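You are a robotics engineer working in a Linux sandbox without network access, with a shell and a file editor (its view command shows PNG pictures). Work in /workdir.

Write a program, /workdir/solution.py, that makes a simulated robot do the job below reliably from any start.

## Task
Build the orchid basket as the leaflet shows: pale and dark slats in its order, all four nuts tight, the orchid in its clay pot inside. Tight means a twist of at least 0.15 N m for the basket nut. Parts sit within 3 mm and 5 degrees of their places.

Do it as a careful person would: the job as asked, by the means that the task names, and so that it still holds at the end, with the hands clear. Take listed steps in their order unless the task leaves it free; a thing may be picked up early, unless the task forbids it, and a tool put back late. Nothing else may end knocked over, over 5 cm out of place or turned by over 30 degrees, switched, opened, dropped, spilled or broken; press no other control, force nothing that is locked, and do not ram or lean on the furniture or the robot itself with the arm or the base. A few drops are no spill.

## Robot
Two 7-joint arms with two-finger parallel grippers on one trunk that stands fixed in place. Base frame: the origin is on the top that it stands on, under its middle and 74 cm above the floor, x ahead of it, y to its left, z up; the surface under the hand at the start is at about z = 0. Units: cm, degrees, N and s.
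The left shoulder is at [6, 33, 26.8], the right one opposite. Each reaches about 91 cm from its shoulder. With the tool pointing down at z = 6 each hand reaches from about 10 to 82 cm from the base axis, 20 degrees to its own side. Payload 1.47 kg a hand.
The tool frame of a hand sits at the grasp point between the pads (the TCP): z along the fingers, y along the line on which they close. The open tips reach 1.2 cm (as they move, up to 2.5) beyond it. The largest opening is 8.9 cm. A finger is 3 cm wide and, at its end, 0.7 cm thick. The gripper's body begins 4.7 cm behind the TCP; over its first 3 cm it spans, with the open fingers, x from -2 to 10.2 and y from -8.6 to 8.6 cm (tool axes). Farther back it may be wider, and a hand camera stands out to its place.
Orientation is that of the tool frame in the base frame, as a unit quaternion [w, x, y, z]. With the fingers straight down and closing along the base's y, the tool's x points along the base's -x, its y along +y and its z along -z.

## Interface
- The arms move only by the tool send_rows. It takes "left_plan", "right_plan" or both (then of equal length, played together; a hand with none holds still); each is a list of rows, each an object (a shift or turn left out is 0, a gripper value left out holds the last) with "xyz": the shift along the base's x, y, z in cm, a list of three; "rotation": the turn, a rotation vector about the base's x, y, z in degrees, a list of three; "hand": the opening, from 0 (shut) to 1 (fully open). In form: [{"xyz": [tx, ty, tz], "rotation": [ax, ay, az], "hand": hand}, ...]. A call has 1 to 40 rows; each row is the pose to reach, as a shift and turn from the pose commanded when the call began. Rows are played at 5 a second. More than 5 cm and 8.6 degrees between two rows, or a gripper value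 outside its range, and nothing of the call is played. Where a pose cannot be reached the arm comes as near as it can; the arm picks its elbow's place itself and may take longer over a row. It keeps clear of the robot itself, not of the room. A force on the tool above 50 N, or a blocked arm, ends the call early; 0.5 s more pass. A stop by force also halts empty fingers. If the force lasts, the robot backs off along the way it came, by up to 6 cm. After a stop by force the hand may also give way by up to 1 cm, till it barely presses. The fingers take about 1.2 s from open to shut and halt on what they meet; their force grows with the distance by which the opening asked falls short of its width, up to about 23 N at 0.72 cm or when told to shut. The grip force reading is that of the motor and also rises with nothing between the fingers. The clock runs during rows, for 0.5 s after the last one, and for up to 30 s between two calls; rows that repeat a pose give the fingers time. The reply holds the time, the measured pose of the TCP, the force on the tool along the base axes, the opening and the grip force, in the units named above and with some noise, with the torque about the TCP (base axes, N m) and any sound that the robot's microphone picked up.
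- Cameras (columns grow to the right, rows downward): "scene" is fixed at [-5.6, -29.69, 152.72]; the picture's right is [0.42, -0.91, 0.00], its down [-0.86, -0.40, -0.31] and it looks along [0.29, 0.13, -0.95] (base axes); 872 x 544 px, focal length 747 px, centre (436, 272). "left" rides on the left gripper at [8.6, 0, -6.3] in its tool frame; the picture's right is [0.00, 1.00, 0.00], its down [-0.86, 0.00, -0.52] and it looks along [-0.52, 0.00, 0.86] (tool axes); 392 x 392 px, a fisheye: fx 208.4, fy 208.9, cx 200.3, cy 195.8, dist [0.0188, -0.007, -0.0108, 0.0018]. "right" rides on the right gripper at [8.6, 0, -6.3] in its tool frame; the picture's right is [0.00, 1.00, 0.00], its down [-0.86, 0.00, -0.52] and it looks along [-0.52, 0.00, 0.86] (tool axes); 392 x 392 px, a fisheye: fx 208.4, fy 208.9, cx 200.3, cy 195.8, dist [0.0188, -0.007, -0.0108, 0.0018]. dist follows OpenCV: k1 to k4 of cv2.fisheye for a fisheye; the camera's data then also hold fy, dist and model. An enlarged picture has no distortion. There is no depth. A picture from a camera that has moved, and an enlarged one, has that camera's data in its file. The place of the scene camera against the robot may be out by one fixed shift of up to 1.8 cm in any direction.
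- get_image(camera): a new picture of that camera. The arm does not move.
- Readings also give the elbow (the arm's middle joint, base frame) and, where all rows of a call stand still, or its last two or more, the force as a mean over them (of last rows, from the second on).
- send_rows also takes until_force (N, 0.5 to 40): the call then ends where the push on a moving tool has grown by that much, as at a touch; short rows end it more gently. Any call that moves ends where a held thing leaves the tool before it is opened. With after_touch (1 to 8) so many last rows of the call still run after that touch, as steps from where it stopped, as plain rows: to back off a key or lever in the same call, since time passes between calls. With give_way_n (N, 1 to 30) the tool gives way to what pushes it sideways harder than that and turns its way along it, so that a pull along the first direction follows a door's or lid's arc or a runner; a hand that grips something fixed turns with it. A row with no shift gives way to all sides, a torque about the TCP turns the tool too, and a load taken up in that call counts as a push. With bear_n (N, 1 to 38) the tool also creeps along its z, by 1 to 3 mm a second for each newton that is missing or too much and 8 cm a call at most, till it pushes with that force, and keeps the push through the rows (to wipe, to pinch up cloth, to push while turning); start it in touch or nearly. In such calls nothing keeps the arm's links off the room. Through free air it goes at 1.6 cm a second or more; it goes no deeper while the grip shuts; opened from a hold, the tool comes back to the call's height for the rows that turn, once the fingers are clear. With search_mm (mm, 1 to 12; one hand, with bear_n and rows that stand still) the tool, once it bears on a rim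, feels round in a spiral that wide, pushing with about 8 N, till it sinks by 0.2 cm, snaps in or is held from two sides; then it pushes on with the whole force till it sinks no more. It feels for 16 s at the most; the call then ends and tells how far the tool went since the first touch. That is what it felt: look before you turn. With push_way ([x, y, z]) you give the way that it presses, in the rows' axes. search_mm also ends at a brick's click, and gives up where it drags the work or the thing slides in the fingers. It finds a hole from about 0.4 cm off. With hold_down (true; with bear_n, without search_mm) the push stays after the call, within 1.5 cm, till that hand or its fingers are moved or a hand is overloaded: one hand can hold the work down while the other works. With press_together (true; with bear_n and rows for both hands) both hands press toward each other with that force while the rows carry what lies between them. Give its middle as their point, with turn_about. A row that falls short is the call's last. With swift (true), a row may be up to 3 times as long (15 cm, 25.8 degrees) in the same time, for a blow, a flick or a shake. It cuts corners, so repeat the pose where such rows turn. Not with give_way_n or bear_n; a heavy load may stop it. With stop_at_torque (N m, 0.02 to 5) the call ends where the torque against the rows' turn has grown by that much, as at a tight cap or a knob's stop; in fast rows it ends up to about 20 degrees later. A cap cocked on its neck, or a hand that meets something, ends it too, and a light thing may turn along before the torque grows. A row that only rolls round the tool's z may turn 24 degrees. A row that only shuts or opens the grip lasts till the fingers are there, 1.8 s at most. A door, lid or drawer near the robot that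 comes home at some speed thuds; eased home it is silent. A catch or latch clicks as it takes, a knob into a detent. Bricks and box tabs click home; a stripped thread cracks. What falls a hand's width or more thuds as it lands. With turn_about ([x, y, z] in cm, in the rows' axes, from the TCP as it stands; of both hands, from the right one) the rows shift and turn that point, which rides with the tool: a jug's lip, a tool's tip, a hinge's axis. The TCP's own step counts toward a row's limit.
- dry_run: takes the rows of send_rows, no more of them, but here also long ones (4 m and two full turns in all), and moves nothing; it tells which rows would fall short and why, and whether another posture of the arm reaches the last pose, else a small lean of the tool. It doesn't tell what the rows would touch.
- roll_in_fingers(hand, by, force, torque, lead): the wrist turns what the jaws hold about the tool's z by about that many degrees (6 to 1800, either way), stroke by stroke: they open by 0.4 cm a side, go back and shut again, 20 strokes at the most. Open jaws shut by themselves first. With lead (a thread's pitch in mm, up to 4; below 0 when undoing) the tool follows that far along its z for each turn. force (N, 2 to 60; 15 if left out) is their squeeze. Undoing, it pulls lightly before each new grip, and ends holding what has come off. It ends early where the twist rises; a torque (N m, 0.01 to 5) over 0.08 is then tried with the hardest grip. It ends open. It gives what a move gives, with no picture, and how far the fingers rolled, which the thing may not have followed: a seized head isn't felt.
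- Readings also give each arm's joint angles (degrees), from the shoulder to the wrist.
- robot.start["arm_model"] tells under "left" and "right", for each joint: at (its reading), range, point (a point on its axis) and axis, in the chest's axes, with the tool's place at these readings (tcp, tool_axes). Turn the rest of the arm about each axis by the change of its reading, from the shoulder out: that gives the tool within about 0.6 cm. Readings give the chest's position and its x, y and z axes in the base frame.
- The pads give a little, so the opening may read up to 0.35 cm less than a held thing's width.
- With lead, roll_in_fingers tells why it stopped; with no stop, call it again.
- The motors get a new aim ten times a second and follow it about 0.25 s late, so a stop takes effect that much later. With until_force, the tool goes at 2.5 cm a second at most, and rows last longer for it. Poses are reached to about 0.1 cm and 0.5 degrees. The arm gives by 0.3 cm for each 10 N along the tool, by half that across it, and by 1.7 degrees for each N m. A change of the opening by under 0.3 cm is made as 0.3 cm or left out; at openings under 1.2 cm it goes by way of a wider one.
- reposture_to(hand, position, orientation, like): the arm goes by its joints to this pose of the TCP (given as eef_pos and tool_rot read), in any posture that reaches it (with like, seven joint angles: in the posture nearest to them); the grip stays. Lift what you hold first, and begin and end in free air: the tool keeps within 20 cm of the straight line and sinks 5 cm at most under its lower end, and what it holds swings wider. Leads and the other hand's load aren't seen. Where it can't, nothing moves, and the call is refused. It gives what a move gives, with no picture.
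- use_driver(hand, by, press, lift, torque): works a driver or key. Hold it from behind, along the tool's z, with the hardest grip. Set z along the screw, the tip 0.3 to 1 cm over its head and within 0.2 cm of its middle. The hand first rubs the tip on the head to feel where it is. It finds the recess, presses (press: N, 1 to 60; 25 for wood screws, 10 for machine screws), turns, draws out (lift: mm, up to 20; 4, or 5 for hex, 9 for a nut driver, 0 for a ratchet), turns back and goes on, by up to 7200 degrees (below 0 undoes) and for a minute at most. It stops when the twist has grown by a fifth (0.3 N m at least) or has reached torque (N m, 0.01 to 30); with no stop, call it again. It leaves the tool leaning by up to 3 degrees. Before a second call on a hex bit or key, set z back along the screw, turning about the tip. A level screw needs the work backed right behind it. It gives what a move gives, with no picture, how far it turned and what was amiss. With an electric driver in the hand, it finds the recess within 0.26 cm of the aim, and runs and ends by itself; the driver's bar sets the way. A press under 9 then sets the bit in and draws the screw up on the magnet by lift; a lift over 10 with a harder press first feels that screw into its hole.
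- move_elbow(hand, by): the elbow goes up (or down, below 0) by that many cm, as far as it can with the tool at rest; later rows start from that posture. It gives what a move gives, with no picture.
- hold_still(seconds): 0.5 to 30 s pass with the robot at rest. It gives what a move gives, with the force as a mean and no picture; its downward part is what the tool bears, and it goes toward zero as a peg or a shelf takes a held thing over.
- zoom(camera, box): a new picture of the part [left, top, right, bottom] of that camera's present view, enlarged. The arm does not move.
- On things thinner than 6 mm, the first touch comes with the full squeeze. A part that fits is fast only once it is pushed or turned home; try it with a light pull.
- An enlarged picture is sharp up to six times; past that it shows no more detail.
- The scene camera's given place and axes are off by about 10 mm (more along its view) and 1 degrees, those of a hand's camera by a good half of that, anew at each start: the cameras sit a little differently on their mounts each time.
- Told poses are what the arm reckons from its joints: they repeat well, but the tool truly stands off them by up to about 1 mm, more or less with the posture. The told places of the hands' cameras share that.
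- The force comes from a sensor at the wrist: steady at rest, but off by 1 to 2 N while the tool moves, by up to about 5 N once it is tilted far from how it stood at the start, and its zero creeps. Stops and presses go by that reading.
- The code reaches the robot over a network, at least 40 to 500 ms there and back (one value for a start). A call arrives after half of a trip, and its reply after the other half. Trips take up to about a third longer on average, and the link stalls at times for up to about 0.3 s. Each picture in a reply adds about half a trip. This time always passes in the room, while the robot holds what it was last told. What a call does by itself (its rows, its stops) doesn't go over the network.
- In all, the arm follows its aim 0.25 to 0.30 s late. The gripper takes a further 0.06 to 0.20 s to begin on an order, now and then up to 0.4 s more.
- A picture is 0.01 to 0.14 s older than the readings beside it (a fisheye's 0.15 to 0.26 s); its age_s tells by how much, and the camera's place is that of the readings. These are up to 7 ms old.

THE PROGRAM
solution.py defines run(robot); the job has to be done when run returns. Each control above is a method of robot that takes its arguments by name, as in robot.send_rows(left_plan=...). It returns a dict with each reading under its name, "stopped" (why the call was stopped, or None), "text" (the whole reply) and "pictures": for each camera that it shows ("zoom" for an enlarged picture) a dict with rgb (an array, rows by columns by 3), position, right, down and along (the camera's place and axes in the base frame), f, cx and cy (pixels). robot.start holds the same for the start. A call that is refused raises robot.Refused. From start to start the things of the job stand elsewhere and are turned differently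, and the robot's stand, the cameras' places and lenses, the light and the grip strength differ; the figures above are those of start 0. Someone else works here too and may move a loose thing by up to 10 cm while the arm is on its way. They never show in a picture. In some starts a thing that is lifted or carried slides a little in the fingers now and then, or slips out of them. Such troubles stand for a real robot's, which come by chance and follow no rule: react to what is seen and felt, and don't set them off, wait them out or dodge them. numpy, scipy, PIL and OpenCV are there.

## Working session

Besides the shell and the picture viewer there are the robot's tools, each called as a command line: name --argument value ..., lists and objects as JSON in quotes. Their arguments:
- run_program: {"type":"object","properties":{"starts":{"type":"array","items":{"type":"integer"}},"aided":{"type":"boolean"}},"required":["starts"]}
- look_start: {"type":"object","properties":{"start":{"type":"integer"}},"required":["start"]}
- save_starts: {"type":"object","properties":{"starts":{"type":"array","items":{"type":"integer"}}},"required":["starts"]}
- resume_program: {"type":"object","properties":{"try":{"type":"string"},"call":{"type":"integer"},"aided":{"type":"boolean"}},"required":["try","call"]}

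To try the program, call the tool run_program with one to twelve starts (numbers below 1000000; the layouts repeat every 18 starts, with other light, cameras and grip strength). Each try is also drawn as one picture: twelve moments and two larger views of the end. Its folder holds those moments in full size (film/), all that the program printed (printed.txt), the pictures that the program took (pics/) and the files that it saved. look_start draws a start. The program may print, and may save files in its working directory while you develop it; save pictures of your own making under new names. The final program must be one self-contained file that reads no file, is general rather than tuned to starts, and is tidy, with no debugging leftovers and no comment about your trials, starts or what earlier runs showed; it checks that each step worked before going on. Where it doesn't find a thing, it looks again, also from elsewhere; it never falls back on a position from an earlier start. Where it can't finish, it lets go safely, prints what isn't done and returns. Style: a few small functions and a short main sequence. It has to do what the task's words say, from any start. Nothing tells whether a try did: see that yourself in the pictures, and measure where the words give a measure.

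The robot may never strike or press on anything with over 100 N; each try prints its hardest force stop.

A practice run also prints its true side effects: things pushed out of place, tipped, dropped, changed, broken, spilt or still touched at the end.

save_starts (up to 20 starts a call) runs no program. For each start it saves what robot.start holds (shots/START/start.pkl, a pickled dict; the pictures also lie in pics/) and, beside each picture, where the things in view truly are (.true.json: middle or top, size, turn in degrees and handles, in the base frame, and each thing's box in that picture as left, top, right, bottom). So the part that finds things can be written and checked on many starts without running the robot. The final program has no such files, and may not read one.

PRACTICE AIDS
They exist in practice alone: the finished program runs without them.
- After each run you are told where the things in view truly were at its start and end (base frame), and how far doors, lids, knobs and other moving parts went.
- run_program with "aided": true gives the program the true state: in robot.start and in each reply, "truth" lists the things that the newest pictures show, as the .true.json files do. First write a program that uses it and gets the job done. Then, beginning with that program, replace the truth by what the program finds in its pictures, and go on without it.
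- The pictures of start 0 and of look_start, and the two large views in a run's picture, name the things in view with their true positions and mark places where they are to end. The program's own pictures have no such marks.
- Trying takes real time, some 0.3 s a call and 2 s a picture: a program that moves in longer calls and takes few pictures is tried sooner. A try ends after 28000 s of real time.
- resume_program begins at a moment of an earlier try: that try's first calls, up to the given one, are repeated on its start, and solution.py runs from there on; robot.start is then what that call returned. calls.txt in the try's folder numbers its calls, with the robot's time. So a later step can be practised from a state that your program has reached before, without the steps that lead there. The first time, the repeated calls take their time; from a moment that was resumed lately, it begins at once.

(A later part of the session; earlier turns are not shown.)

run_program --starts '[54,55,56,57,58,60,61,62,66,67,69,71]' --aided true

```text
start 54: the program ran to its end; ended at 2364 s after 818 calls; force stops 0; side effects: none; picture: runs/024_start54/film.png
truly, at the start (base frame, cm): basket floor middle [36.0, -13.0, 5.7], turned -90.0 degrees; clay pot middle [44.6, 3.3, 3.8], turned -12.0 degrees; orchid middle [53.6, 20.1, 10.5], turned -62.0 degrees; pale basket slat middle [23.9, 0.2, 0.6], turned -13.0 degrees; pale basket slat middle [29.7, 7.2, 0.6], turned -3.0 degrees; pale basket slat middle [31.7, 13.2, 0.6], turned -178.0 degrees; pale basket slat middle [22.6, 37.9, 0.6], turned -85.0 degrees; dark basket slat middle [26.3, -26.7, 0.6], turned 2.0 degrees; dark basket slat middle [49.1, -15.1, 0.6], turned 96.0 degrees; dark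 basket slat middle [21.8, -37.8, 0.6], turned 30.0 degrees; dark basket slat middle [34.0, -65.4, 0.6], turned -147.0 degrees; pale basket slat middle [33.6, 18.9, 0.6], turned 3.0 degrees; pale basket slat middle [35.4, 25.3, 0.6], turned -6.0 degrees; pale basket slat middle [58.0, -45.5, 0.6], turned -65.0 degrees; pale basket slat middle [34.2, -57.3, 0.6], turned 1.0 degrees; dark basket slat middle [40.7, -42.6, 0.6], turned -60.0 degrees
truly, at the end (base frame, cm): basket floor middle [36.3, -12.8, 5.7], turned -94.0 degrees; clay pot middle [36.3, -12.9, 5.5], turned -19.0 degrees; orchid middle [36.3, -11.6, 12.2], turned -92.0 degrees; pale basket slat middle [30.3, -12.4, 2.3], turned -94.0 degrees; pale basket slat middle [36.7, -6.9, 3.5], turned -4.0 degrees; pale basket slat middle [42.3, -13.2, 7.1], turned 86.0 degrees; pale basket slat middle [35.9, -18.9, 8.3], turned 177.0 degrees; dark basket slat middle [42.4, -13.2, 9.5], turned 86.0 degrees; dark basket slat middle [42.3, -13.2, 4.7], turned 87.0 degrees; dark basket slat middle [30.4, -12.4, 9.5], turned -94.0 degrees; dark basket slat middle [36.0, -18.8, 5.9], turned -3.0 degrees; pale basket slat middle [36.7, -6.9, 8.3], turned -3.0 degrees; pale basket slat middle [30.3, -12.5, 7.1], turned -94.0 degrees; pale basket slat middle [35.8, -18.8, 3.5], turned -4.0 degrees; pale basket slat middle [42.2, -13.3, 2.3], turned 86.0 degrees; dark basket slat middle [36.7, -6.9, 5.9], turned -3.0 degrees
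2357 #815 ALL DONE
max elbow y 43.58 side 48.97967356215116 cpu 165 {'reposture_to': 442, 'get_image': 0, 'send_rows': 1134, 'zoom': 0, 'roll_in_fingers': 787}

start 55: the program ran to its end; ended at 935 s after 450 calls; force stops 0; side effects: none; picture: runs/024_start55/film.png
truly, at the start (base frame, cm): basket floor middle [26.9, -17.0, 5.7], turned 14.0 degrees; clay pot middle [51.9, 3.7, 3.8], turned 79.0 degrees; orchid middle [49.2, 17.7, 10.5], turned -92.0 degrees; pale basket slat middle [36.7, -3.6, 0.6], turned -1.0 degrees; pale basket slat middle [35.3, 1.8, 0.6], turned 2.0 degrees; pale basket slat middle [47.6, -9.8, 0.6], turned 1.0 degrees; pale basket slat middle [45.6, 35.9, 0.6], turned 163.0 degrees; dark basket slat middle [30.2, -29.7, 0.6], turned 0.0 degrees; dark basket slat middle [28.5, -36.7, 0.6], turned 11.0 degrees; dark basket slat middle [34.1, -45.4, 0.6], turned 5.0 degrees; dark basket slat middle [53.1, -32.7, 0.6], turned 105.0 degrees; pale basket slat middle [38.4, 29.2, 0.6], turned 7.0 degrees; pale basket slat middle [26.6, 19.1, 0.6], turned 1.0 degrees; pale basket slat middle [16.7, -64.7, 0.6], turned -125.0 degrees; pale basket slat middle [37.1, -68.5, 0.6], turned 143.0 degrees; dark basket slat middle [42.2, -53.4, 0.6], turned 9.0 degrees
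truly, at the end (base frame, cm): basket floor middle [26.9, -17.0, 5.7], turned 14.0 degrees; clay pot middle [26.9, -16.8, 5.5], turned 152.0 degrees; orchid middle [49.2, 17.7, 10.5], turned -92.0 degrees; pale basket slat middle [28.2, -22.8, 2.3], turned 13.0 degrees; pale basket slat middle [28.3, -22.9, 7.1], turned 14.0 degrees; pale basket slat middle [21.0, -18.3, 3.5], turned -76.0 degrees; pale basket slat middle [32.8, -15.5, 3.5], turned 104.0 degrees; dark basket slat middle [28.3, -22.9, 4.7], turned 14.0 degrees; dark basket slat middle [21.0, -18.3, 5.9], turned 104.0 degrees; dark basket slat middle [32.7, -15.4, 5.9], turned 104.0 degrees; dark basket slat middle [52.9, -33.0, 0.6], turned 99.0 degrees; pale basket slat middle [32.6, -15.6, 8.3], turned -76.0 degrees; pale basket slat middle [26.6, 19.1, 0.6], turned 2.0 degrees; pale basket slat middle [25.4, -11.2, 7.1], turned 14.0 degrees; pale basket slat middle [25.4, -11.2, 2.3], turned -166.0 degrees; dark basket slat middle [25.4, -11.1, 4.7], turned 14.0 degrees
 916 #443 Not done: there is no free spot to set the pale part down
max elbow y 36.02 side 47.0 cpu 121 {'reposture_to': 300, 'get_image': 0, 'send_rows': 635, 'zoom': 0}

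start 56: the program ran to its end; ended at 2094 s after 680 calls; force stops 0; side effects: none; picture: runs/024_start56/film.png
truly, at the start (base frame, cm): basket floor middle [31.3, -9.7, 5.7], turned 83.0 degrees; clay pot middle [49.0, -7.9, 3.8], turned -107.0 degrees; orchid middle [50.9, 18.0, 10.5], turned -74.0 degrees; pale basket slat middle [19.7, 4.3, 0.6], turned -14.0 degrees; pale basket slat middle [41.6, 7.0, 0.6], turned -177.0 degrees; pale basket slat middle [30.9, 12.2, 0.6], turned -177.0 degrees; pale basket slat middle [28.2, 16.3, 0.6], turned 1.0 degrees; dark basket slat middle [57.6, -42.4, 0.6], turned 170.0 degrees; dark basket slat middle [31.2, -34.0, 0.6], turned -17.0 degrees; dark basket slat middle [35.6, -23.8, 0.6], turned 12.0 degrees; dark basket slat middle [34.7, -44.8, 0.6], turned 0.0 degrees; pale basket slat middle [21.1, 26.7, 0.6], turned -156.0 degrees; pale basket slat middle [40.7, 39.5, 0.6], turned 177.0 degrees; pale basket slat middle [38.5, -51.3, 0.6], turned 11.0 degrees; pale basket slat middle [31.6, -56.7, 0.6], turned 0.0 degrees; dark basket slat middle [22.1, -63.1, 0.6], turned 12.0 degrees
truly, at the end (base frame, cm): basket floor middle [30.8, -9.9, 5.7], turned 83.0 degrees; clay pot middle [30.9, -9.9, 5.5], turned -82.0 degrees; orchid middle [31.0, -8.3, 12.2], turned -96.0 degrees; pale basket slat middle [31.6, -4.0, 3.5], turned -8.0 degrees; pale basket slat middle [36.8, -10.6, 7.1], turned 83.0 degrees; pale basket slat middle [24.8, -9.3, 7.1], turned 83.0 degrees; pale basket slat middle [31.6, -4.0, 8.3], turned -7.0 degrees; dark basket slat middle [24.9, -9.3, 9.5], turned -97.0 degrees; dark basket slat middle [31.6, -4.1, 5.9], turned -7.0 degrees; dark basket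 slat middle [36.7, -10.5, 4.7], turned 83.0 degrees; dark basket slat middle [24.9, -9.3, 4.7], turned 83.0 degrees; pale basket slat middle [30.2, -15.9, 8.3], turned 173.0 degrees; pale basket slat middle [24.9, -9.1, 2.3], turned 83.0 degrees; pale basket slat middle [36.8, -10.6, 2.3], turned 84.0 degrees; pale basket slat middle [30.1, -15.8, 3.5], turned -7.0 degrees; dark basket slat middle [30.2, -15.9, 5.9], turned -7.0 degrees
2087 #677 ALL DONE
max elbow y 37.51 side 49.382035540614666 cpu 141 {'reposture_to': 386, 'get_image': 0, 'send_rows': 923, 'zoom': 0, 'roll_in_fingers': 784}

start 57: the program ran to its end; ended at 983 s after 515 calls; force stops 0; side effects: none; picture: runs/024_start57/film.png
truly, at the start (base frame, cm): basket floor middle [39.3, -20.0, 5.7], turned 85.0 degrees; clay pot middle [47.6, -3.9, 3.8], turned -96.0 degrees; orchid middle [48.9, 12.8, 10.5], turned -73.0 degrees; pale basket slat middle [34.4, -4.0, 0.6], turned -8.0 degrees; pale basket slat middle [34.0, 2.1, 0.6], turned 0.0 degrees; pale basket slat middle [31.1, 6.9, 0.6], turned 2.0 degrees; pale basket slat middle [34.0, 11.0, 0.6], turned 1.0 degrees; dark basket slat middle [23.3, -38.4, 0.6], turned -174.0 degrees; dark basket slat middle [22.6, -12.5, 0.6], turned -82.0 degrees; dark basket slat middle [43.4, -38.8, 0.6], turned 63.0 degrees; dark basket slat middle [55.3, -56.7, 0.6], turned -83.0 degrees; pale basket slat middle [31.3, 16.5, 0.6], turned 3.0 degrees; pale basket slat middle [29.2, 24.6, 0.6], turned 11.0 degrees; pale basket slat middle [63.9, -43.1, 0.6], turned -6.0 degrees; pale basket slat middle [20.1, -60.7, 0.6], turned 174.0 degrees; dark basket slat middle [42.7, -54.9, 0.6], turned -178.0 degrees
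truly, at the end (base frame, cm): basket floor middle [39.3, -20.1, 5.7], turned 85.0 degrees; clay pot middle [39.3, -20.1, 5.5], turned -102.0 degrees; orchid middle [48.9, 12.8, 10.5], turned -73.0 degrees; pale basket slat middle [45.3, -20.6, 7.1], turned 85.0 degrees; pale basket slat middle [38.7, -26.0, 3.5], turned -5.0 degrees; pale basket slat middle [39.9, -14.2, 8.3], turned -5.0 degrees; pale basket slat middle [33.3, -19.5, 7.1], turned -95.0 degrees; dark basket slat middle [23.3, -38.4, 0.6], turned -174.0 degrees; dark basket slat middle [39.9, -14.1, 5.9], turned 175.0 degrees; dark basket slat middle [43.4, -38.8, 0.6], turned 63.0 degrees; dark basket slat middle [38.9, -26.0, 5.9], turned -5.0 degrees; pale basket slat middle [33.4, -19.5, 2.3], turned -95.0 degrees; pale basket slat middle [40.0, -14.1, 3.5], turned -5.0 degrees; pale basket slat middle [63.9, -43.1, 0.6], turned -6.0 degrees; pale basket slat middle [45.3, -20.6, 2.3], turned -96.0 degrees; dark basket slat middle [45.2, -20.6, 4.7], turned -95.0 degrees
 978 #513 Not done: no pale part could be picked up
max elbow y 35.59 side 46.99 cpu 203 {'reposture_to': 448, 'get_image': 0, 'send_rows': 535, 'zoom': 0}

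start 58: the program ran to its end; ended at 2106 s after 656 calls; force stops 1, the hardest at 124 N; side effects: none; picture: runs/024_start58/film.png
truly, at the start (base frame, cm): basket floor middle [19.0, -15.7, 5.7], turned 119.0 degrees; clay pot middle [43.8, 3.1, 3.8], turned 56.0 degrees; orchid middle [44.9, 16.7, 10.5], turned -109.0 degrees; pale basket slat middle [29.8, 0.2, 0.6], turned 7.0 degrees; pale basket slat middle [28.9, 7.1, 0.6], turned 2.0 degrees; pale basket slat middle [25.8, 11.9, 0.6], turned 1.0 degrees; pale basket slat middle [21.7, 16.2, 0.6], turned -5.0 degrees; dark basket slat middle [37.5, -20.8, 0.6], turned -95.0 degrees; dark basket slat middle [28.4, -35.8, 0.6], turned -3.0 degrees; dark basket slat middle [49.0, -35.7, 0.6], turned 178.0 degrees; dark basket slat middle [22.1, -41.4, 0.6], turned -1.0 degrees; pale basket slat middle [18.3, 22.3, 0.6], turned -2.0 degrees; pale basket slat middle [24.2, 35.6, 0.6], turned 150.0 degrees; pale basket slat middle [33.5, -51.8, 0.6], turned 3.0 degrees; pale basket slat middle [22.1, -60.8, 0.6], turned 168.0 degrees; dark basket slat middle [30.0, -46.0, 0.6], turned -6.0 degrees
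truly, at the end (base frame, cm): basket floor middle [33.9, -28.9, 7.9], turned 106.0 degrees; clay pot middle [48.2, -21.8, 2.5], turned 59.0 degrees; orchid middle [44.9, 16.7, 10.5], turned -109.0 degrees; pale basket slat middle [30.6, -29.9, 2.0], turned -74.0 degrees; pale basket slat middle [33.4, -35.3, 7.9], turned 16.0 degrees; pale basket slat middle [35.2, -28.5, 1.9], turned -74.0 degrees; pale basket slat middle [35.4, -28.5, 13.8], turned 106.0 degrees; dark basket slat middle [32.5, -23.1, 7.9], turned 7.0 degrees; dark basket slat middle [35.7, -34.6, 7.9], turned -162.0 degrees; dark basket slat middle [33.0, -29.1, 13.9], turned 106.0 degrees; dark basket slat middle [37.9, -27.7, 13.8], turned 103.0 degrees; pale basket slat middle [38.0, -34.0, 7.8], turned -176.0 degrees; pale basket slat middle [34.8, -22.4, 8.0], turned -8.0 degrees; pale basket slat middle [30.7, -29.7, 14.0], turned -74.0 degrees; pale basket slat middle [30.2, -23.7, 7.9], turned 21.0 degrees; dark basket slat middle [37.5, -27.9, 1.8], turned 106.0 degrees
2094 #649 Not done: the basket's rods are not to be seen
max elbow y 37.79 side 49.18433455306749 cpu 148 {'reposture_to': 493, 'get_image': 0, 'send_rows': 979, 'zoom': 0, 'roll_in_fingers': 633}

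start 60: the program ran to its end; ended at 2328 s after 858 calls; force stops 0; side effects: none; picture: runs/024_start60/film.png
truly, at the start (base frame, cm): basket floor middle [36.0, -13.0, 5.7], turned -90.0 degrees; clay pot middle [48.1, 4.3, 3.8], turned -51.0 degrees; orchid middle [49.0, 19.2, 10.5], turned -89.0 degrees; pale basket slat middle [28.0, -0.2, 0.6], turned -7.0 degrees; pale basket slat middle [32.5, 5.4, 0.6], turned 3.0 degrees; pale basket slat middle [24.1, 10.6, 0.6], turned 7.0 degrees; pale basket slat middle [26.9, 17.8, 0.6], turned 20.0 degrees; dark basket slat middle [40.3, -31.5, 0.6], turned 4.0 degrees; dark basket slat middle [20.4, -18.1, 0.6], turned 67.0 degrees; dark basket slat middle [32.3, -38.4, 0.6], turned 7.0 degrees; dark basket slat middle [34.0, -46.7, 0.6], turned 11.0 degrees; pale basket slat middle [34.2, 31.0, 0.6], turned 177.0 degrees; pale basket slat middle [31.5, 25.5, 0.6], turned 8.0 degrees; pale basket slat middle [32.0, -53.1, 0.6], turned 1.0 degrees; pale basket slat middle [28.1, -61.2, 0.6], turned 10.0 degrees; dark basket slat middle [46.0, -45.6, 0.6], turned 83.0 degrees
truly, at the end (base frame, cm): basket floor middle [35.5, -13.0, 5.7], turned -89.0 degrees; clay pot middle [35.5, -12.9, 5.5], turned -140.0 degrees; orchid middle [35.4, -11.4, 12.2], turned -90.0 degrees; pale basket slat middle [41.5, -12.8, 2.3], turned -89.0 degrees; pale basket slat middle [29.6, -13.1, 2.3], turned -89.0 degrees; pale basket slat middle [35.5, -7.1, 8.3], turned 1.0 degrees; pale basket slat middle [35.7, -19.0, 8.3], turned 1.0 degrees; dark basket slat middle [41.4, -12.8, 4.7], turned 91.0 degrees; dark basket slat middle [29.6, -13.1, 9.5], turned 91.0 degrees; dark basket slat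 middle [41.5, -12.8, 9.5], turned 91.0 degrees; dark basket slat middle [29.6, -13.2, 4.7], turned 91.0 degrees; pale basket slat middle [35.6, -18.9, 3.5], turned -179.0 degrees; pale basket slat middle [35.4, -6.9, 3.5], turned 1.0 degrees; pale basket slat middle [41.5, -12.8, 7.1], turned 91.0 degrees; pale basket slat middle [29.6, -13.1, 7.1], turned 91.0 degrees; dark basket slat middle [35.6, -19.0, 5.9], turned -179.0 degrees
2322 #855 ALL DONE
max elbow y 37.08 side 49.03444533718434 cpu 189 {'reposture_to': 483, 'get_image': 0, 'send_rows': 1036, 'zoom': 0, 'roll_in_fingers': 808}

start 61: the program ran to its end; ended at 2348 s after 864 calls; force stops 0; side effects: none; picture: runs/024_start61/film.png
truly, at the start (base frame, cm): basket floor middle [31.5, 23.4, 5.7], turned 106.0 degrees; clay pot middle [30.1, 44.0, 3.8], turned 173.0 degrees; orchid middle [45.0, 53.5, 10.5], turned -90.0 degrees; pale basket slat middle [20.4, 37.4, 0.6], turned 4.0 degrees; pale basket slat middle [57.4, 56.9, 0.6], turned -67.0 degrees; pale basket slat middle [49.0, 33.1, 0.6], turned 89.0 degrees; pale basket slat middle [26.6, 51.0, 0.6], turned 1.0 degrees; dark basket slat middle [25.9, 8.4, 0.6], turned -10.0 degrees; dark basket slat middle [23.9, 2.7, 0.6], turned -2.0 degrees; dark basket slat middle [29.0, -2.0, 0.6], turned -1.0 degrees; dark basket slat middle [29.0, -7.0, 0.6], turned 1.0 degrees; pale basket slat middle [32.4, 74.1, 0.6], turned 156.0 degrees; pale basket slat middle [30.6, 61.3, 0.6], turned 152.0 degrees; pale basket slat middle [35.0, -14.2, 0.6], turned 162.0 degrees; pale basket slat middle [37.3, -30.9, 0.6], turned -160.0 degrees; dark basket slat middle [12.3, -12.2, 0.6], turned 0.0 degrees
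truly, at the end (base frame, cm): basket floor middle [30.9, 23.5, 5.7], turned 107.0 degrees; clay pot middle [31.0, 23.5, 5.5], turned 131.0 degrees; orchid middle [30.5, 25.0, 12.2], turned -74.0 degrees; pale basket slat middle [32.7, 17.8, 8.3], turned 17.0 degrees; pale basket slat middle [25.2, 21.7, 7.1], turned 107.0 degrees; pale basket slat middle [25.1, 21.7, 2.3], turned -73.0 degrees; pale basket slat middle [36.6, 25.2, 2.3], turned -72.0 degrees; dark basket slat middle [36.5, 25.3, 4.7], turned -73.0 degrees; dark basket slat middle [29.2, 29.2, 5.9], turned 17.0 degrees; dark basket slat middle [25.2, 21.7, 4.7], turned -73.0 degrees; dark basket slat middle [32.7, 17.8, 5.9], turned 17.0 degrees; pale basket slat middle [29.2, 29.2, 3.5], turned -164.0 degrees; pale basket slat middle [29.1, 29.2, 8.3], turned 17.0 degrees; pale basket slat middle [36.6, 25.3, 7.1], turned -72.0 degrees; pale basket slat middle [32.7, 17.8, 3.5], turned -163.0 degrees; dark basket slat middle [36.7, 25.2, 9.5], turned -73.0 degrees
2344 #861 ALL DONE
max elbow y 56.81 side 85.0451630264257 cpu 228 {'reposture_to': 532, 'get_image': 0, 'send_rows': 1016, 'zoom': 0, 'roll_in_fingers': 800}

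start 62: the program ran to its end; ended at 1544 s after 622 calls; force stops 0; side effects: none; picture: runs/024_start62/film.png
truly, at the start (base frame, cm): basket floor middle [18.5, -11.9, 5.7], turned -92.0 degrees; clay pot middle [43.8, 6.7, 3.8], turned -90.0 degrees; orchid middle [45.1, 19.9, 10.5], turned -81.0 degrees; pale basket slat middle [25.2, 1.1, 0.6], turned -9.0 degrees; pale basket slat middle [30.1, 6.6, 0.6], turned 2.0 degrees; pale basket slat middle [26.2, 11.3, 0.6], turned -3.0 degrees; pale basket slat middle [19.7, 36.4, 0.6], turned -10.0 degrees; dark basket slat middle [36.3, -17.3, 0.6], turned -4.0 degrees; dark basket slat middle [32.4, -27.5, 0.6], turned 155.0 degrees; dark basket slat middle [46.8, -51.6, 0.6], turned -162.0 degrees; dark basket slat middle [31.6, -40.1, 0.6], turned 18.0 degrees; pale basket slat middle [29.3, 19.7, 0.6], turned 11.0 degrees; pale basket slat middle [28.1, 25.6, 0.6], turned 4.0 degrees; pale basket slat middle [24.6, -51.9, 0.6], turned -1.0 degrees; pale basket slat middle [24.3, -65.5, 0.6], turned -34.0 degrees; dark basket slat middle [28.0, -46.5, 0.6], turned 3.0 degrees
truly, at the end (base frame, cm): basket floor middle [50.7, -0.1, 5.7], turned 83.0 degrees; clay pot middle [50.8, -0.1, 5.5], turned -109.0 degrees; orchid middle [45.1, 19.9, 10.5], turned -81.0 degrees; pale basket slat middle [44.8, 0.6, 2.3], turned 83.0 degrees; pale basket slat middle [56.6, -0.9, 7.1], turned -97.0 degrees; pale basket slat middle [44.7, 0.6, 7.1], turned 83.0 degrees; pale basket slat middle [51.4, 5.9, 8.3], turned 173.0 degrees; dark basket slat middle [56.7, -0.9, 4.7], turned -98.0 degrees; dark basket slat middle [44.7, 0.6, 9.5], turned 83.0 degrees; dark basket slat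 middle [44.8, 0.5, 4.7], turned 83.0 degrees; dark basket slat middle [51.4, 5.8, 5.9], turned 173.0 degrees; pale basket slat middle [50.1, -6.0, 3.5], turned 173.0 degrees; pale basket slat middle [49.9, -6.0, 8.3], turned 173.0 degrees; pale basket slat middle [51.4, 5.8, 3.5], turned 173.0 degrees; pale basket slat middle [56.7, -0.9, 2.3], turned -97.0 degrees; dark basket slat middle [56.6, -0.9, 9.5], turned -97.0 degrees
1528 #613 Not done: the basket's rods are not to be seen
max elbow y 39.1 side 49.03082372814175 cpu 127 {'reposture_to': 378, 'get_image': 0, 'send_rows': 866, 'zoom': 0, 'roll_in_fingers': 298}

start 66: the program ran to its end; ended at 2405 s after 813 calls; force stops 0; side effects: none; picture: runs/024_start66/film.png
truly, at the start (base frame, cm): basket floor middle [28.2, -10.7, 5.7], turned -90.0 degrees; clay pot middle [50.1, 14.2, 3.8], turned 69.0 degrees; orchid middle [48.8, 28.0, 10.5], turned -75.0 degrees; pale basket slat middle [27.9, 11.6, 0.6], turned 4.0 degrees; pale basket slat middle [21.1, 3.6, 0.6], turned -5.0 degrees; pale basket slat middle [32.5, 22.8, 0.6], turned -30.0 degrees; pale basket slat middle [30.1, 49.3, 0.6], turned -175.0 degrees; dark basket slat middle [41.1, -10.1, 0.6], turned 80.0 degrees; dark basket slat middle [33.9, -23.1, 0.6], turned 3.0 degrees; dark basket slat middle [47.1, -26.2, 0.6], turned 93.0 degrees; dark basket slat middle [25.6, -29.2, 0.6], turned 5.0 degrees; pale basket slat middle [30.8, 30.5, 0.6], turned -1.0 degrees; pale basket slat middle [23.8, 37.9, 0.6], turned 16.0 degrees; pale basket slat middle [55.3, -35.2, 0.6], turned -120.0 degrees; pale basket slat middle [39.3, -43.2, 0.6], turned -171.0 degrees; dark basket slat middle [19.9, -37.8, 0.6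], turned 165.0 degrees
truly, at the end (base frame, cm): basket floor middle [27.8, -10.7, 5.7], turned -94.0 degrees; clay pot middle [27.8, -10.8, 5.5], turned 96.0 degrees; orchid middle [27.9, -9.2, 12.2], turned -95.0 degrees; pale basket slat middle [33.8, -11.1, 7.1], turned 86.0 degrees; pale basket slat middle [33.7, -11.2, 2.3], turned 86.0 degrees; pale basket slat middle [21.8, -10.3, 7.1], turned -94.0 degrees; pale basket slat middle [28.2, -4.7, 3.5], turned 176.0 degrees; dark basket slat middle [33.7, -11.0, 4.7], turned 86.0 degrees; dark basket slat middle [21.8, -10.2, 4.7], turned 85.0 degrees; dark basket slat middle [28.3, -4.7, 5.9], turned -4.0 degrees; dark basket slat middle [27.3, -16.6, 5.9], turned -4.0 degrees; pale basket slat middle [28.3, -4.8, 8.3], turned -4.0 degrees; pale basket slat middle [27.4, -16.8, 8.3], turned -4.0 degrees; pale basket slat middle [27.4, -16.7, 3.5], turned 176.0 degrees; pale basket slat middle [21.8, -10.2, 2.3], turned -94.0 degrees; dark basket slat middle [21.9, -10.3, 9.5], turned 86.0 degrees
2399 #810 ALL DONE
max elbow y 39.6 side 59.125754047884925 cpu 189 {'reposture_to': 447, 'get_image': 0, 'send_rows': 1072, 'zoom': 0, 'roll_in_fingers': 886}

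start 67: the program ran to its end; ended at 1949 s after 686 calls; force stops 0; side effects: none; picture: runs/024_start67/film.png
truly, at the start (base frame, cm): basket floor middle [25.9, -10.7, 5.7], turned 176.0 degrees; clay pot middle [44.4, -3.6, 3.8], turned -13.0 degrees; orchid middle [55.2, 22.5, 10.5], turned -66.0 degrees; pale basket slat middle [36.9, 5.6, 0.6], turned -12.0 degrees; pale basket slat middle [34.1, 11.6, 0.6], turned 3.0 degrees; pale basket slat middle [34.0, 16.0, 0.6], turned -1.0 degrees; pale basket slat middle [34.3, 21.2, 0.6], turned -5.0 degrees; dark basket slat middle [29.0, -25.7, 0.6], turned 161.0 degrees; dark basket slat middle [47.4, -24.7, 0.6], turned -78.0 degrees; dark basket slat middle [32.5, -32.8, 0.6], turned 1.0 degrees; dark basket slat middle [33.4, -37.2, 0.6], turned -2.0 degrees; pale basket slat middle [24.9, 28.2, 0.6], turned -15.0 degrees; pale basket slat middle [23.5, 38.4, 0.6], turned 157.0 degrees; pale basket slat middle [26.4, -47.2, 0.6], turned -180.0 degrees; pale basket slat middle [27.6, -60.0, 0.6], turned 80.0 degrees; dark basket slat middle [32.9, -43.0, 0.6], turned -4.0 degrees
truly, at the end (base frame, cm): basket floor middle [25.8, -10.7, 5.7], turned 175.0 degrees; clay pot middle [25.9, -10.7, 5.5], turned 11.0 degrees; orchid middle [24.4, -10.7, 12.2], turned -6.0 degrees; pale basket slat middle [26.4, -4.6, 2.3], turned -5.0 degrees; pale basket slat middle [26.4, -4.7, 7.1], turned -5.0 degrees; pale basket slat middle [25.4, -16.7, 7.1], turned -5.0 degrees; pale basket slat middle [31.9, -11.2, 3.5], turned -95.0 degrees; dark basket slat middle [26.4, -4.7, 4.7], turned 175.0 degrees; dark basket slat middle [19.9, -10.1, 5.9], turned -95.0 degrees; dark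 basket slat middle [26.5, -4.7, 9.5], turned -5.0 degrees; dark basket slat middle [31.9, -11.2, 5.9], turned 85.0 degrees; pale basket slat middle [19.9, -10.1, 8.3], turned -95.0 degrees; pale basket slat middle [31.9, -11.3, 8.3], turned 86.0 degrees; pale basket slat middle [19.9, -10.2, 3.5], turned -95.0 degrees; pale basket slat middle [25.3, -16.7, 2.3], turned 175.0 degrees; dark basket slat middle [25.3, -16.7, 4.7], turned -5.0 degrees
1945 #683 ALL DONE
max elbow y 40.9 side 54.288402923915115 cpu 145 {'reposture_to': 344, 'get_image': 0, 'send_rows': 817, 'zoom': 0, 'roll_in_fingers': 787}

start 69: the program ran to its end; ended at 2205 s after 774 calls; force stops 0; side effects: none; picture: runs/024_start69/film.png
truly, at the start (base frame, cm): basket floor middle [34.2, -10.0, 5.7], turned -89.0 degrees; clay pot middle [51.8, -14.8, 3.8], turned -106.0 degrees; orchid middle [52.0, 22.8, 10.5], turned -80.0 degrees; pale basket slat middle [45.1, 2.8, 0.6], turned -5.0 degrees; pale basket slat middle [23.3, 12.1, 0.6], turned -169.0 degrees; pale basket slat middle [29.9, 26.5, 0.6], turned -4.0 degrees; pale basket slat middle [22.1, 18.2, 0.6], turned -1.0 degrees; dark basket slat middle [29.6, -22.7, 0.6], turned -2.0 degrees; dark basket slat middle [32.2, -27.2, 0.6], turned 4.0 degrees; dark basket slat middle [31.9, -31.6, 0.6], turned 1.0 degrees; dark basket slat middle [32.7, -36.5, 0.6], turned 7.0 degrees; pale basket slat middle [57.6, 38.4, 0.6], turned 13.0 degrees; pale basket slat middle [36.6, 35.7, 0.6], turned 15.0 degrees; pale basket slat middle [20.8, -45.3, 0.6], turned 151.0 degrees; pale basket slat middle [28.9, -60.1, 0.6], turned -27.0 degrees; dark basket slat middle [59.5, -43.2, 0.6], turned 94.0 degrees
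truly, at the end (base frame, cm): basket floor middle [34.6, -9.7, 5.7], turned -93.0 degrees; clay pot middle [34.7, -9.7, 5.5], turned -109.0 degrees; orchid middle [34.6, -8.3, 12.2], turned -92.0 degrees; pale basket slat middle [40.6, -10.0, 2.3], turned 87.0 degrees; pale basket slat middle [40.6, -10.2, 7.1], turned 87.0 degrees; pale basket slat middle [34.3, -15.7, 3.5], turned -4.0 degrees; pale basket slat middle [28.6, -9.3, 7.1], turned 87.0 degrees; dark basket slat middle [40.5, -10.0, 4.7], turned 87.0 degrees; dark basket slat middle [34.3, -15.7, 5.9], turned -4.0 degrees; dark basket slat middle [40.7, -10.0, 9.5], turned 87.0 degrees; dark basket slat middle [28.7, -9.3, 9.5], turned 87.0 degrees; pale basket slat middle [34.3, -15.7, 8.3], turned -4.0 degrees; pale basket slat middle [34.8, -3.7, 3.5], turned -4.0 degrees; pale basket slat middle [34.9, -3.7, 8.3], turned 177.0 degrees; pale basket slat middle [28.7, -9.4, 2.3], turned 87.0 degrees; dark basket slat middle [35.0, -3.7, 5.9], turned 177.0 degrees
2199 #771 ALL DONE
max elbow y 41.98 side 53.78918673832287 cpu 170 {'reposture_to': 383, 'get_image': 0, 'send_rows': 1024, 'zoom': 0, 'roll_in_fingers': 797}

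start 71: the program ran to its end; ended at 2058 s after 738 calls; force stops 0; side effects: none; picture: runs/024_start71/film.png
truly, at the start (base frame, cm): basket floor middle [31.9, 22.9, 5.7], turned 165.0 degrees; clay pot middle [47.5, 27.6, 3.8], turned -88.0 degrees; orchid middle [46.6, 53.5, 10.5], turned -98.0 degrees; pale basket slat middle [31.0, 35.6, 0.6], turned 1.0 degrees; pale basket slat middle [39.8, 42.1, 0.6], turned 1.0 degrees; pale basket slat middle [29.0, 46.0, 0.6], turned -1.0 degrees; pale basket slat middle [22.5, 49.6, 0.6], turned 0.0 degrees; dark basket slat middle [25.8, 7.5, 0.6], turned 5.0 degrees; dark basket slat middle [25.5, 2.4, 0.6], turned -5.0 degrees; dark basket slat middle [26.6, -2.6, 0.6], turned -2.0 degrees; dark basket slat middle [31.7, -6.8, 0.6], turned 1.0 degrees; pale basket slat middle [17.8, 57.8, 0.6], turned -8.0 degrees; pale basket slat middle [19.5, 74.6, 0.6], turned 157.0 degrees; pale basket slat middle [21.8, -29.5, 0.6], turned 47.0 degrees; pale basket slat middle [28.4, -19.2, 0.6], turned -175.0 degrees; dark basket slat middle [18.5, -11.8, 0.6], turned -7.0 degrees
truly, at the end (base frame, cm): basket floor middle [31.2, 24.0, 5.7], turned 162.0 degrees; clay pot middle [31.3, 23.9, 5.5], turned -106.0 degrees; orchid middle [29.9, 24.4, 12.2], turned -18.0 degrees; pale basket slat middle [33.1, 29.7, 2.3], turned -18.0 degrees; pale basket slat middle [25.5, 25.8, 3.5], turned 73.0 degrees; pale basket slat middle [33.0, 29.7, 7.1], turned -18.0 degrees; pale basket slat middle [29.4, 18.4, 7.1], turned -18.0 degrees; dark basket slat middle [25.5, 25.8, 5.9], turned -108.0 degrees; dark basket slat middle [29.4, 18.3, 4.7], turned -18.0 degrees; dark basket slat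 middle [33.1, 29.7, 9.5], turned -18.0 degrees; dark basket slat middle [29.5, 18.3, 9.5], turned -18.0 degrees; pale basket slat middle [25.6, 25.8, 8.3], turned -107.0 degrees; pale basket slat middle [29.5, 18.3, 2.3], turned -18.0 degrees; pale basket slat middle [37.0, 22.2, 8.3], turned -108.0 degrees; pale basket slat middle [37.0, 22.2, 3.5], turned -108.0 degrees; dark basket slat middle [37.0, 22.2, 5.9], turned 73.0 degrees
2054 #735 ALL DONE
max elbow y 56.99 side 84.45401531735818 cpu 148 {'reposture_to': 374, 'get_image': 0, 'send_rows': 896, 'zoom': 0, 'roll_in_fingers': 788}
```

```bash
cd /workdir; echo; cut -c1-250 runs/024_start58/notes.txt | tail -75
```

```text
1146 #473    at [-0.   -0.05  0.26] True
1190 #489    pick pale right [35.15 -8.15  2.7 ] yaw -45.14 tw -85.61 hold 1.50 0.00 cost 22.15 w 2.00 True 
1193 #492    basket [ 19.19 -15.65] 118.58 0.36
1193 #493    basket [ 19.03 -15.64] 118.66 0.91
1202 #497    aim [ 1.46 -0.03  2.75] 0.84 [1.49 0.   2.76] 0.14 -0.03 1.00 rod [-0.02  0.  ] 0.75
1210 #500    low 10.41 foot 7.65 seat 10.46 [ 1.  -0.8  0.6] [0.05 0.16 0.02]
1214 #503    laid 1.00
1214 #503 layer 6 [ 0.  -6.   8.9]
1248 #516    pick dark right [ 30.08 -45.87   2.7 ] yaw -6.20 tw 21.91 hold 0.00 0.00 cost 23.20 w 2.00 True 
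1252 #519    basket [ 19.01 -15.63] 118.66 0.38
1252 #520    basket [ 19.1  -15.63] 118.66 0.85
1260 #524    aim [0.17 0.05 2.76] 0.80 [0.21 0.08 2.75] 0.14 0.28 1.00 rod [-0.02  0.01] 0.60
1273 #530    low 11.56 foot 8.81 seat 11.65 [ 1.2 -0.5  1. ] [-0.03  0.22  0.05]
1277 #533    laid 1.00
1277 #533 layer 6 [0.  6.  8.9]
1312 #547    pick dark right [ 22.63 -41.32   2.95] yaw -1.52 tw 25.04 hold 0.42 -12.00 cost 28.90 w 2.00 True 
1316 #550    basket [ 19.08 -15.62] 118.67 0.54
1316 #551    basket [ 19.09 -15.66] 118.69 0.86
1324 #555    aim [0.6  0.06 3.07] 0.80 [0.63 0.08 3.06] 0.11 -11.84 1.00 rod [-0.02  0.02] 0.90
1335 #560    low 11.85 foot 8.79 seat 11.96 [ 1.1 -0.7  0.9] [0.06 0.22 0.01]
1339 #563    laid 1.00
1339 #563 layer nut (-6.0, -6.0)
1344 #567    nut nut 0.00 1.00
1357 #570    nut nut 0.00 0.90
1373 #577    pick nut right [ 43.48 -46.35   3.  ] yaw -30.00 tw -10.41 hold 0.00 0.00 cost 20.73 w 2.48 True 
1377 #580    basket [ 19.08 -15.63] 118.68 0.49
1377 #581    basket [ 19.03 -15.65] 118.65 0.90
1385 #585    aim [ 0.13 -0.01  3.08] 0.90 [-0.01  0.04  2.94] -0.00 1.05 0.92 rod [-0.01 -0.02] 0.95
1392 #587    nut foot 10.76 [ 0.9 -0.3  0.1]
1583 #594 STOP 594 roll_in_fingers the twist at the wrist rose to the torque asked for [28.06, 35.61, 33.99] [27.19, -18.08, 13.31]
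1583 #594    rolled 47.00 2207.00 the twist at the wrist rose to the torque asked for [ 27.19 -18.08  13.31] 3.77
1595 #595 STOP 595 roll_in_fingers the twist at the wrist rose to the torque asked for [28.06, 35.61, 33.99] [27.21, -18.08, 13.29]
1595 #595    rolled 1.00 2208.00 the twist at the wrist rose to the torque asked for [ 27.21 -18.08  13.29] 3.77
1599 #598    basket [ 19.33 -15.56] 117.64 0.52
1599 #599    basket [ 19.18 -15.65] 118.03 0.89
1599 #599    nut seen 0.85
1599 #599 layer nut (-6.0, 6.0)
1605 #603    nut nut 0.00 1.00
1618 #606    nut nut 0.01 1.00
1632 #612    pick nut right [ 45.39 -26.1    3.  ] yaw 30.00 tw 20.05 hold 0.00 0.00 cost 28.44 w 2.44 True 
1636 #615    basket [ 19.18 -15.65] 118.03 0.51
1636 #616    basket [ 19.15 -15.65] 118.01 0.91
1644 #620    aim [ 0.26 -0.    3.15] 0.93 [0.03 0.03 2.94] -0.00 0.78 0.92 rod [-0.01  0.01] 0.85
1650 #622    nut foot 10.75 [ 1.8 -1.9  1.3]
1691 #623 STOP 623 roll_in_fingers the arm has no room for the strokes [28.06, 35.61, 33.99] [16.52, -23.73, 13.71]
1691 #623    rolled 145.00 145.00 the arm has no room for the strokes [ 16.52 -23.73  13.71] 2.48
1731 #624 STOP 624 roll_in_fingers the arm has no room for the strokes [28.06, 35.61, 33.99] [16.39, -23.71, 13.67]
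1731 #624    rolled 130.00 275.00 the arm has no room for the strokes [ 16.39 -23.71  13.67] 2.48
2037 #629 STOP 629 roll_in_fingers the arm has no room for the strokes [28.06, 35.61, 33.99] [16.19, -23.78, 13.03]
2037 #629    rolled 231.00 1730.00 the arm has no room for the strokes [ 16.19 -23.78  13.03] 2.48
2074 #630 STOP 630 roll_in_fingers the arm has no room for the strokes [28.06, 35.61, 33.99] [16.11, -23.82, 12.98]
2074 #630    rolled 65.00 1795.00 the arm has no room for the strokes [ 16.11 -23.82  12.98] 2.48
2075 #631 STOP 631 roll_in_fingers the wrist has no room to roll [28.06, 35.61, 33.99] [16.11, -23.82, 12.98]
2075 #631    rolled 0.00 1795.00 the wrist has no room to roll [ 16.11 -23.82  12.98] 2.48
2076 #632 STOP 632 roll_in_fingers the wrist has no room to roll [28.06, 35.61, 33.99] [16.11, -23.82, 12.98]
2076 #632    rolled 0.00 1795.00 the wrist has no room to roll [ 16.11 -23.82  12.98] 2.48
2078 #633 STOP 633 roll_in_fingers the wrist has no room to roll [28.06, 35.61, 33.99] [16.11, -23.82, 12.98]
2078 #633    rolled 0.00 1795.00 the wrist has no room to roll [ 16.11 -23.82  12.98] 2.48
2079 #634 STOP 634 roll_in_fingers the wrist has no room to roll [28.06, 35.61, 33.99] [16.11, -23.82, 12.98]
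2079 #634    rolled 0.00 1795.00 the wrist has no room to roll [ 16.11 -23.82  12.98] 2.48
2084 #637    basket [ 17.04 -21.74] 116.00 0.16
2084 #638    basket [ 17.24 -21.49] 114.36 0.55
2087 #640    basket [ 17.24 -20.84] 95.00 0.20
2087 #641    basket [ 17.04 -20.86] 94.49 0.46
2091 #643    basket [ 20.24 -23.54] 86.00 0.23
2091 #644    basket [ 20.5  -23.45] 87.04 0.42
2094 #646    basket [ 18.94 -28.64] 80.00 0.17
2094 #647    basket [ 19.07 -28.87] 78.57 0.49
2094 #647 REFUSED right [ 10.91 -29.51  25.  ] 28.00 0.78 it found no way there; nothing moved
2094 #648    basket [ 18.94 -28.64] 80.00 0.20
2094 #649    basket [ 19.06 -28.77] 78.61 0.49
2094 #649 Not done: the basket's rods are not to be seen
2094 #649    put down nut [ 45.39 -26.1    0.  ] 30.00 0.78
2099 #650 STOP 650 reposture_to stopped (right hand): the force on the tool passed its limit at 124 N (the readings are from after the stop); the commanded pose is now the measured one [28.06, 35.63, 33.99] [26.16, -23.11, 26.25]
2099 #650    at [ 0.    0.   23.31] False
```

```bash
cd /workdir && cut -c1-250 runs/024_start62/notes.txt | tail -45
```

```text
1343 #557 STOP 557 roll_in_fingers the twist at the wrist rose to the torque asked for [28.01, 35.39, 34.02] [24.1, -18.25, 13.05]
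1343 #557    rolled 11.00 2171.00 the twist at the wrist rose to the torque asked for [ 24.1  -18.25  13.05] 3.74
1355 #558 STOP 558 roll_in_fingers the twist at the wrist rose to the torque asked for [28.01, 35.39, 34.02] [24.1, -18.25, 13.03]
1355 #558    rolled 2.00 2173.00 the twist at the wrist rose to the torque asked for [ 24.1  -18.25  13.03] 3.74
1360 #562    basket [ 18.58 -11.79] 87.45 0.50
1360 #563    basket [ 18.47 -11.85] 86.71 0.79
1360 #563    nut seen 0.75
1360 #563 layer nut (-6.0, 6.0)
1364 #567    nut nut 0.00 1.00
1376 #569    nut nut 0.03 1.00
1387 #575    pick nut right [44.37 -4.62  3.  ] yaw 30.00 tw -6.49 hold 0.00 0.00 cost 23.55 w 2.50 True 
1391 #578    basket [ 18.47 -11.85] 86.71 0.56
1391 #579    basket [ 18.5  -11.89] 86.67 0.72
1397 #583    aim [ 0.45 -0.09  3.65] 0.87 [ 0.13 -0.08  3.25] 0.00 2.57 0.96 rod [0.03 0.07] 0.85
1407 #588    nut foot 11.19 [ 0.  -1.9  0.2]
1413 #589 STOP 589 send_rows stopped in row 10 (right hand): it sank and bears again, or is held from two sides; the commanded pose is now the measured one [28.01, 35.39, 34.02] [12.15, -17.67, 13.75]
1413 #589    searched 10.50 [ 0.7 -1.1  0.3]
1493 #592 STOP 592 roll_in_fingers the arm has no room for the strokes [28.01, 35.39, 34.03] [11.87, -17.79, 13.74]
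1493 #592    rolled 0.00 720.00 the arm has no room for the strokes [ 11.87 -17.79  13.74] 2.46
1496 #593 STOP 593 roll_in_fingers the arm has no room for the strokes [28.01, 35.39, 34.03] [11.87, -17.79, 13.74]
1496 #593    rolled 0.00 720.00 the arm has no room for the strokes [ 11.87 -17.79  13.74] 2.46
1498 #594 STOP 594 roll_in_fingers the arm has no room for the strokes [28.01, 35.39, 34.02] [11.87, -17.79, 13.74]
1498 #594    rolled 0.00 720.00 the arm has no room for the strokes [ 11.87 -17.79  13.74] 2.46
1500 #595 STOP 595 roll_in_fingers the arm has no room for the strokes [28.01, 35.39, 34.03] [11.87, -17.79, 13.74]
1500 #595    rolled 0.00 720.00 the arm has no room for the strokes [ 11.87 -17.79  13.74] 2.46
1503 #596 STOP 596 roll_in_fingers the arm has no room for the strokes [28.01, 35.39, 34.02] [11.87, -17.79, 13.74]
1503 #596    rolled 0.00 720.00 the arm has no room for the strokes [ 11.87 -17.79  13.74] 2.46
1505 #597 STOP 597 roll_in_fingers the arm has no room for the strokes [28.01, 35.39, 34.02] [11.87, -17.79, 13.74]
1505 #597    rolled 0.00 720.00 the arm has no room for the strokes [ 11.87 -17.79  13.74] 2.46
1507 #598 STOP 598 roll_in_fingers the arm has no room for the strokes [28.01, 35.39, 34.02] [11.87, -17.79, 13.74]
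1507 #598    rolled 0.00 720.00 the arm has no room for the strokes [ 11.87 -17.79  13.74] 2.46
1510 #599 STOP 599 roll_in_fingers the arm has no room for the strokes [28.01, 35.39, 34.02] [11.87, -17.79, 13.74]
1510 #599    rolled 0.00 720.00 the arm has no room for the strokes [ 11.87 -17.79  13.74] 2.46
1512 #600 STOP 600 roll_in_fingers the arm has no room for the strokes [28.01, 35.39, 34.02] [11.87, -17.79, 13.74]
1512 #600    rolled 0.00 720.00 the arm has no room for the strokes [ 11.87 -17.79  13.74] 2.46
1515 #601 STOP 601 roll_in_fingers the arm has no room for the strokes [28.01, 35.39, 34.02] [11.87, -17.79, 13.74]
1515 #601    rolled 0.00 720.00 the arm has no room for the strokes [ 11.87 -17.79  13.74] 2.46
1521 #605    basket [  9.33 -13.02] 62.65 0.09
1523 #607    basket [  8.03 -13.12] 65.65 0.11
1524 #609    basket [ 11.13 -12.12] 69.65 0.14
1526 #611    basket [  9.53 -12.92] 61.65 0.09
1528 #613    basket [13.23 -9.92] 94.65 0.09
1528 #613 Not done: the basket's rods are not to be seen
1528 #613    put down nut [44.37 -4.62  0.  ] 30.00 2.57
1536 #618    at [ 0.01  0.06 21.65] True
```

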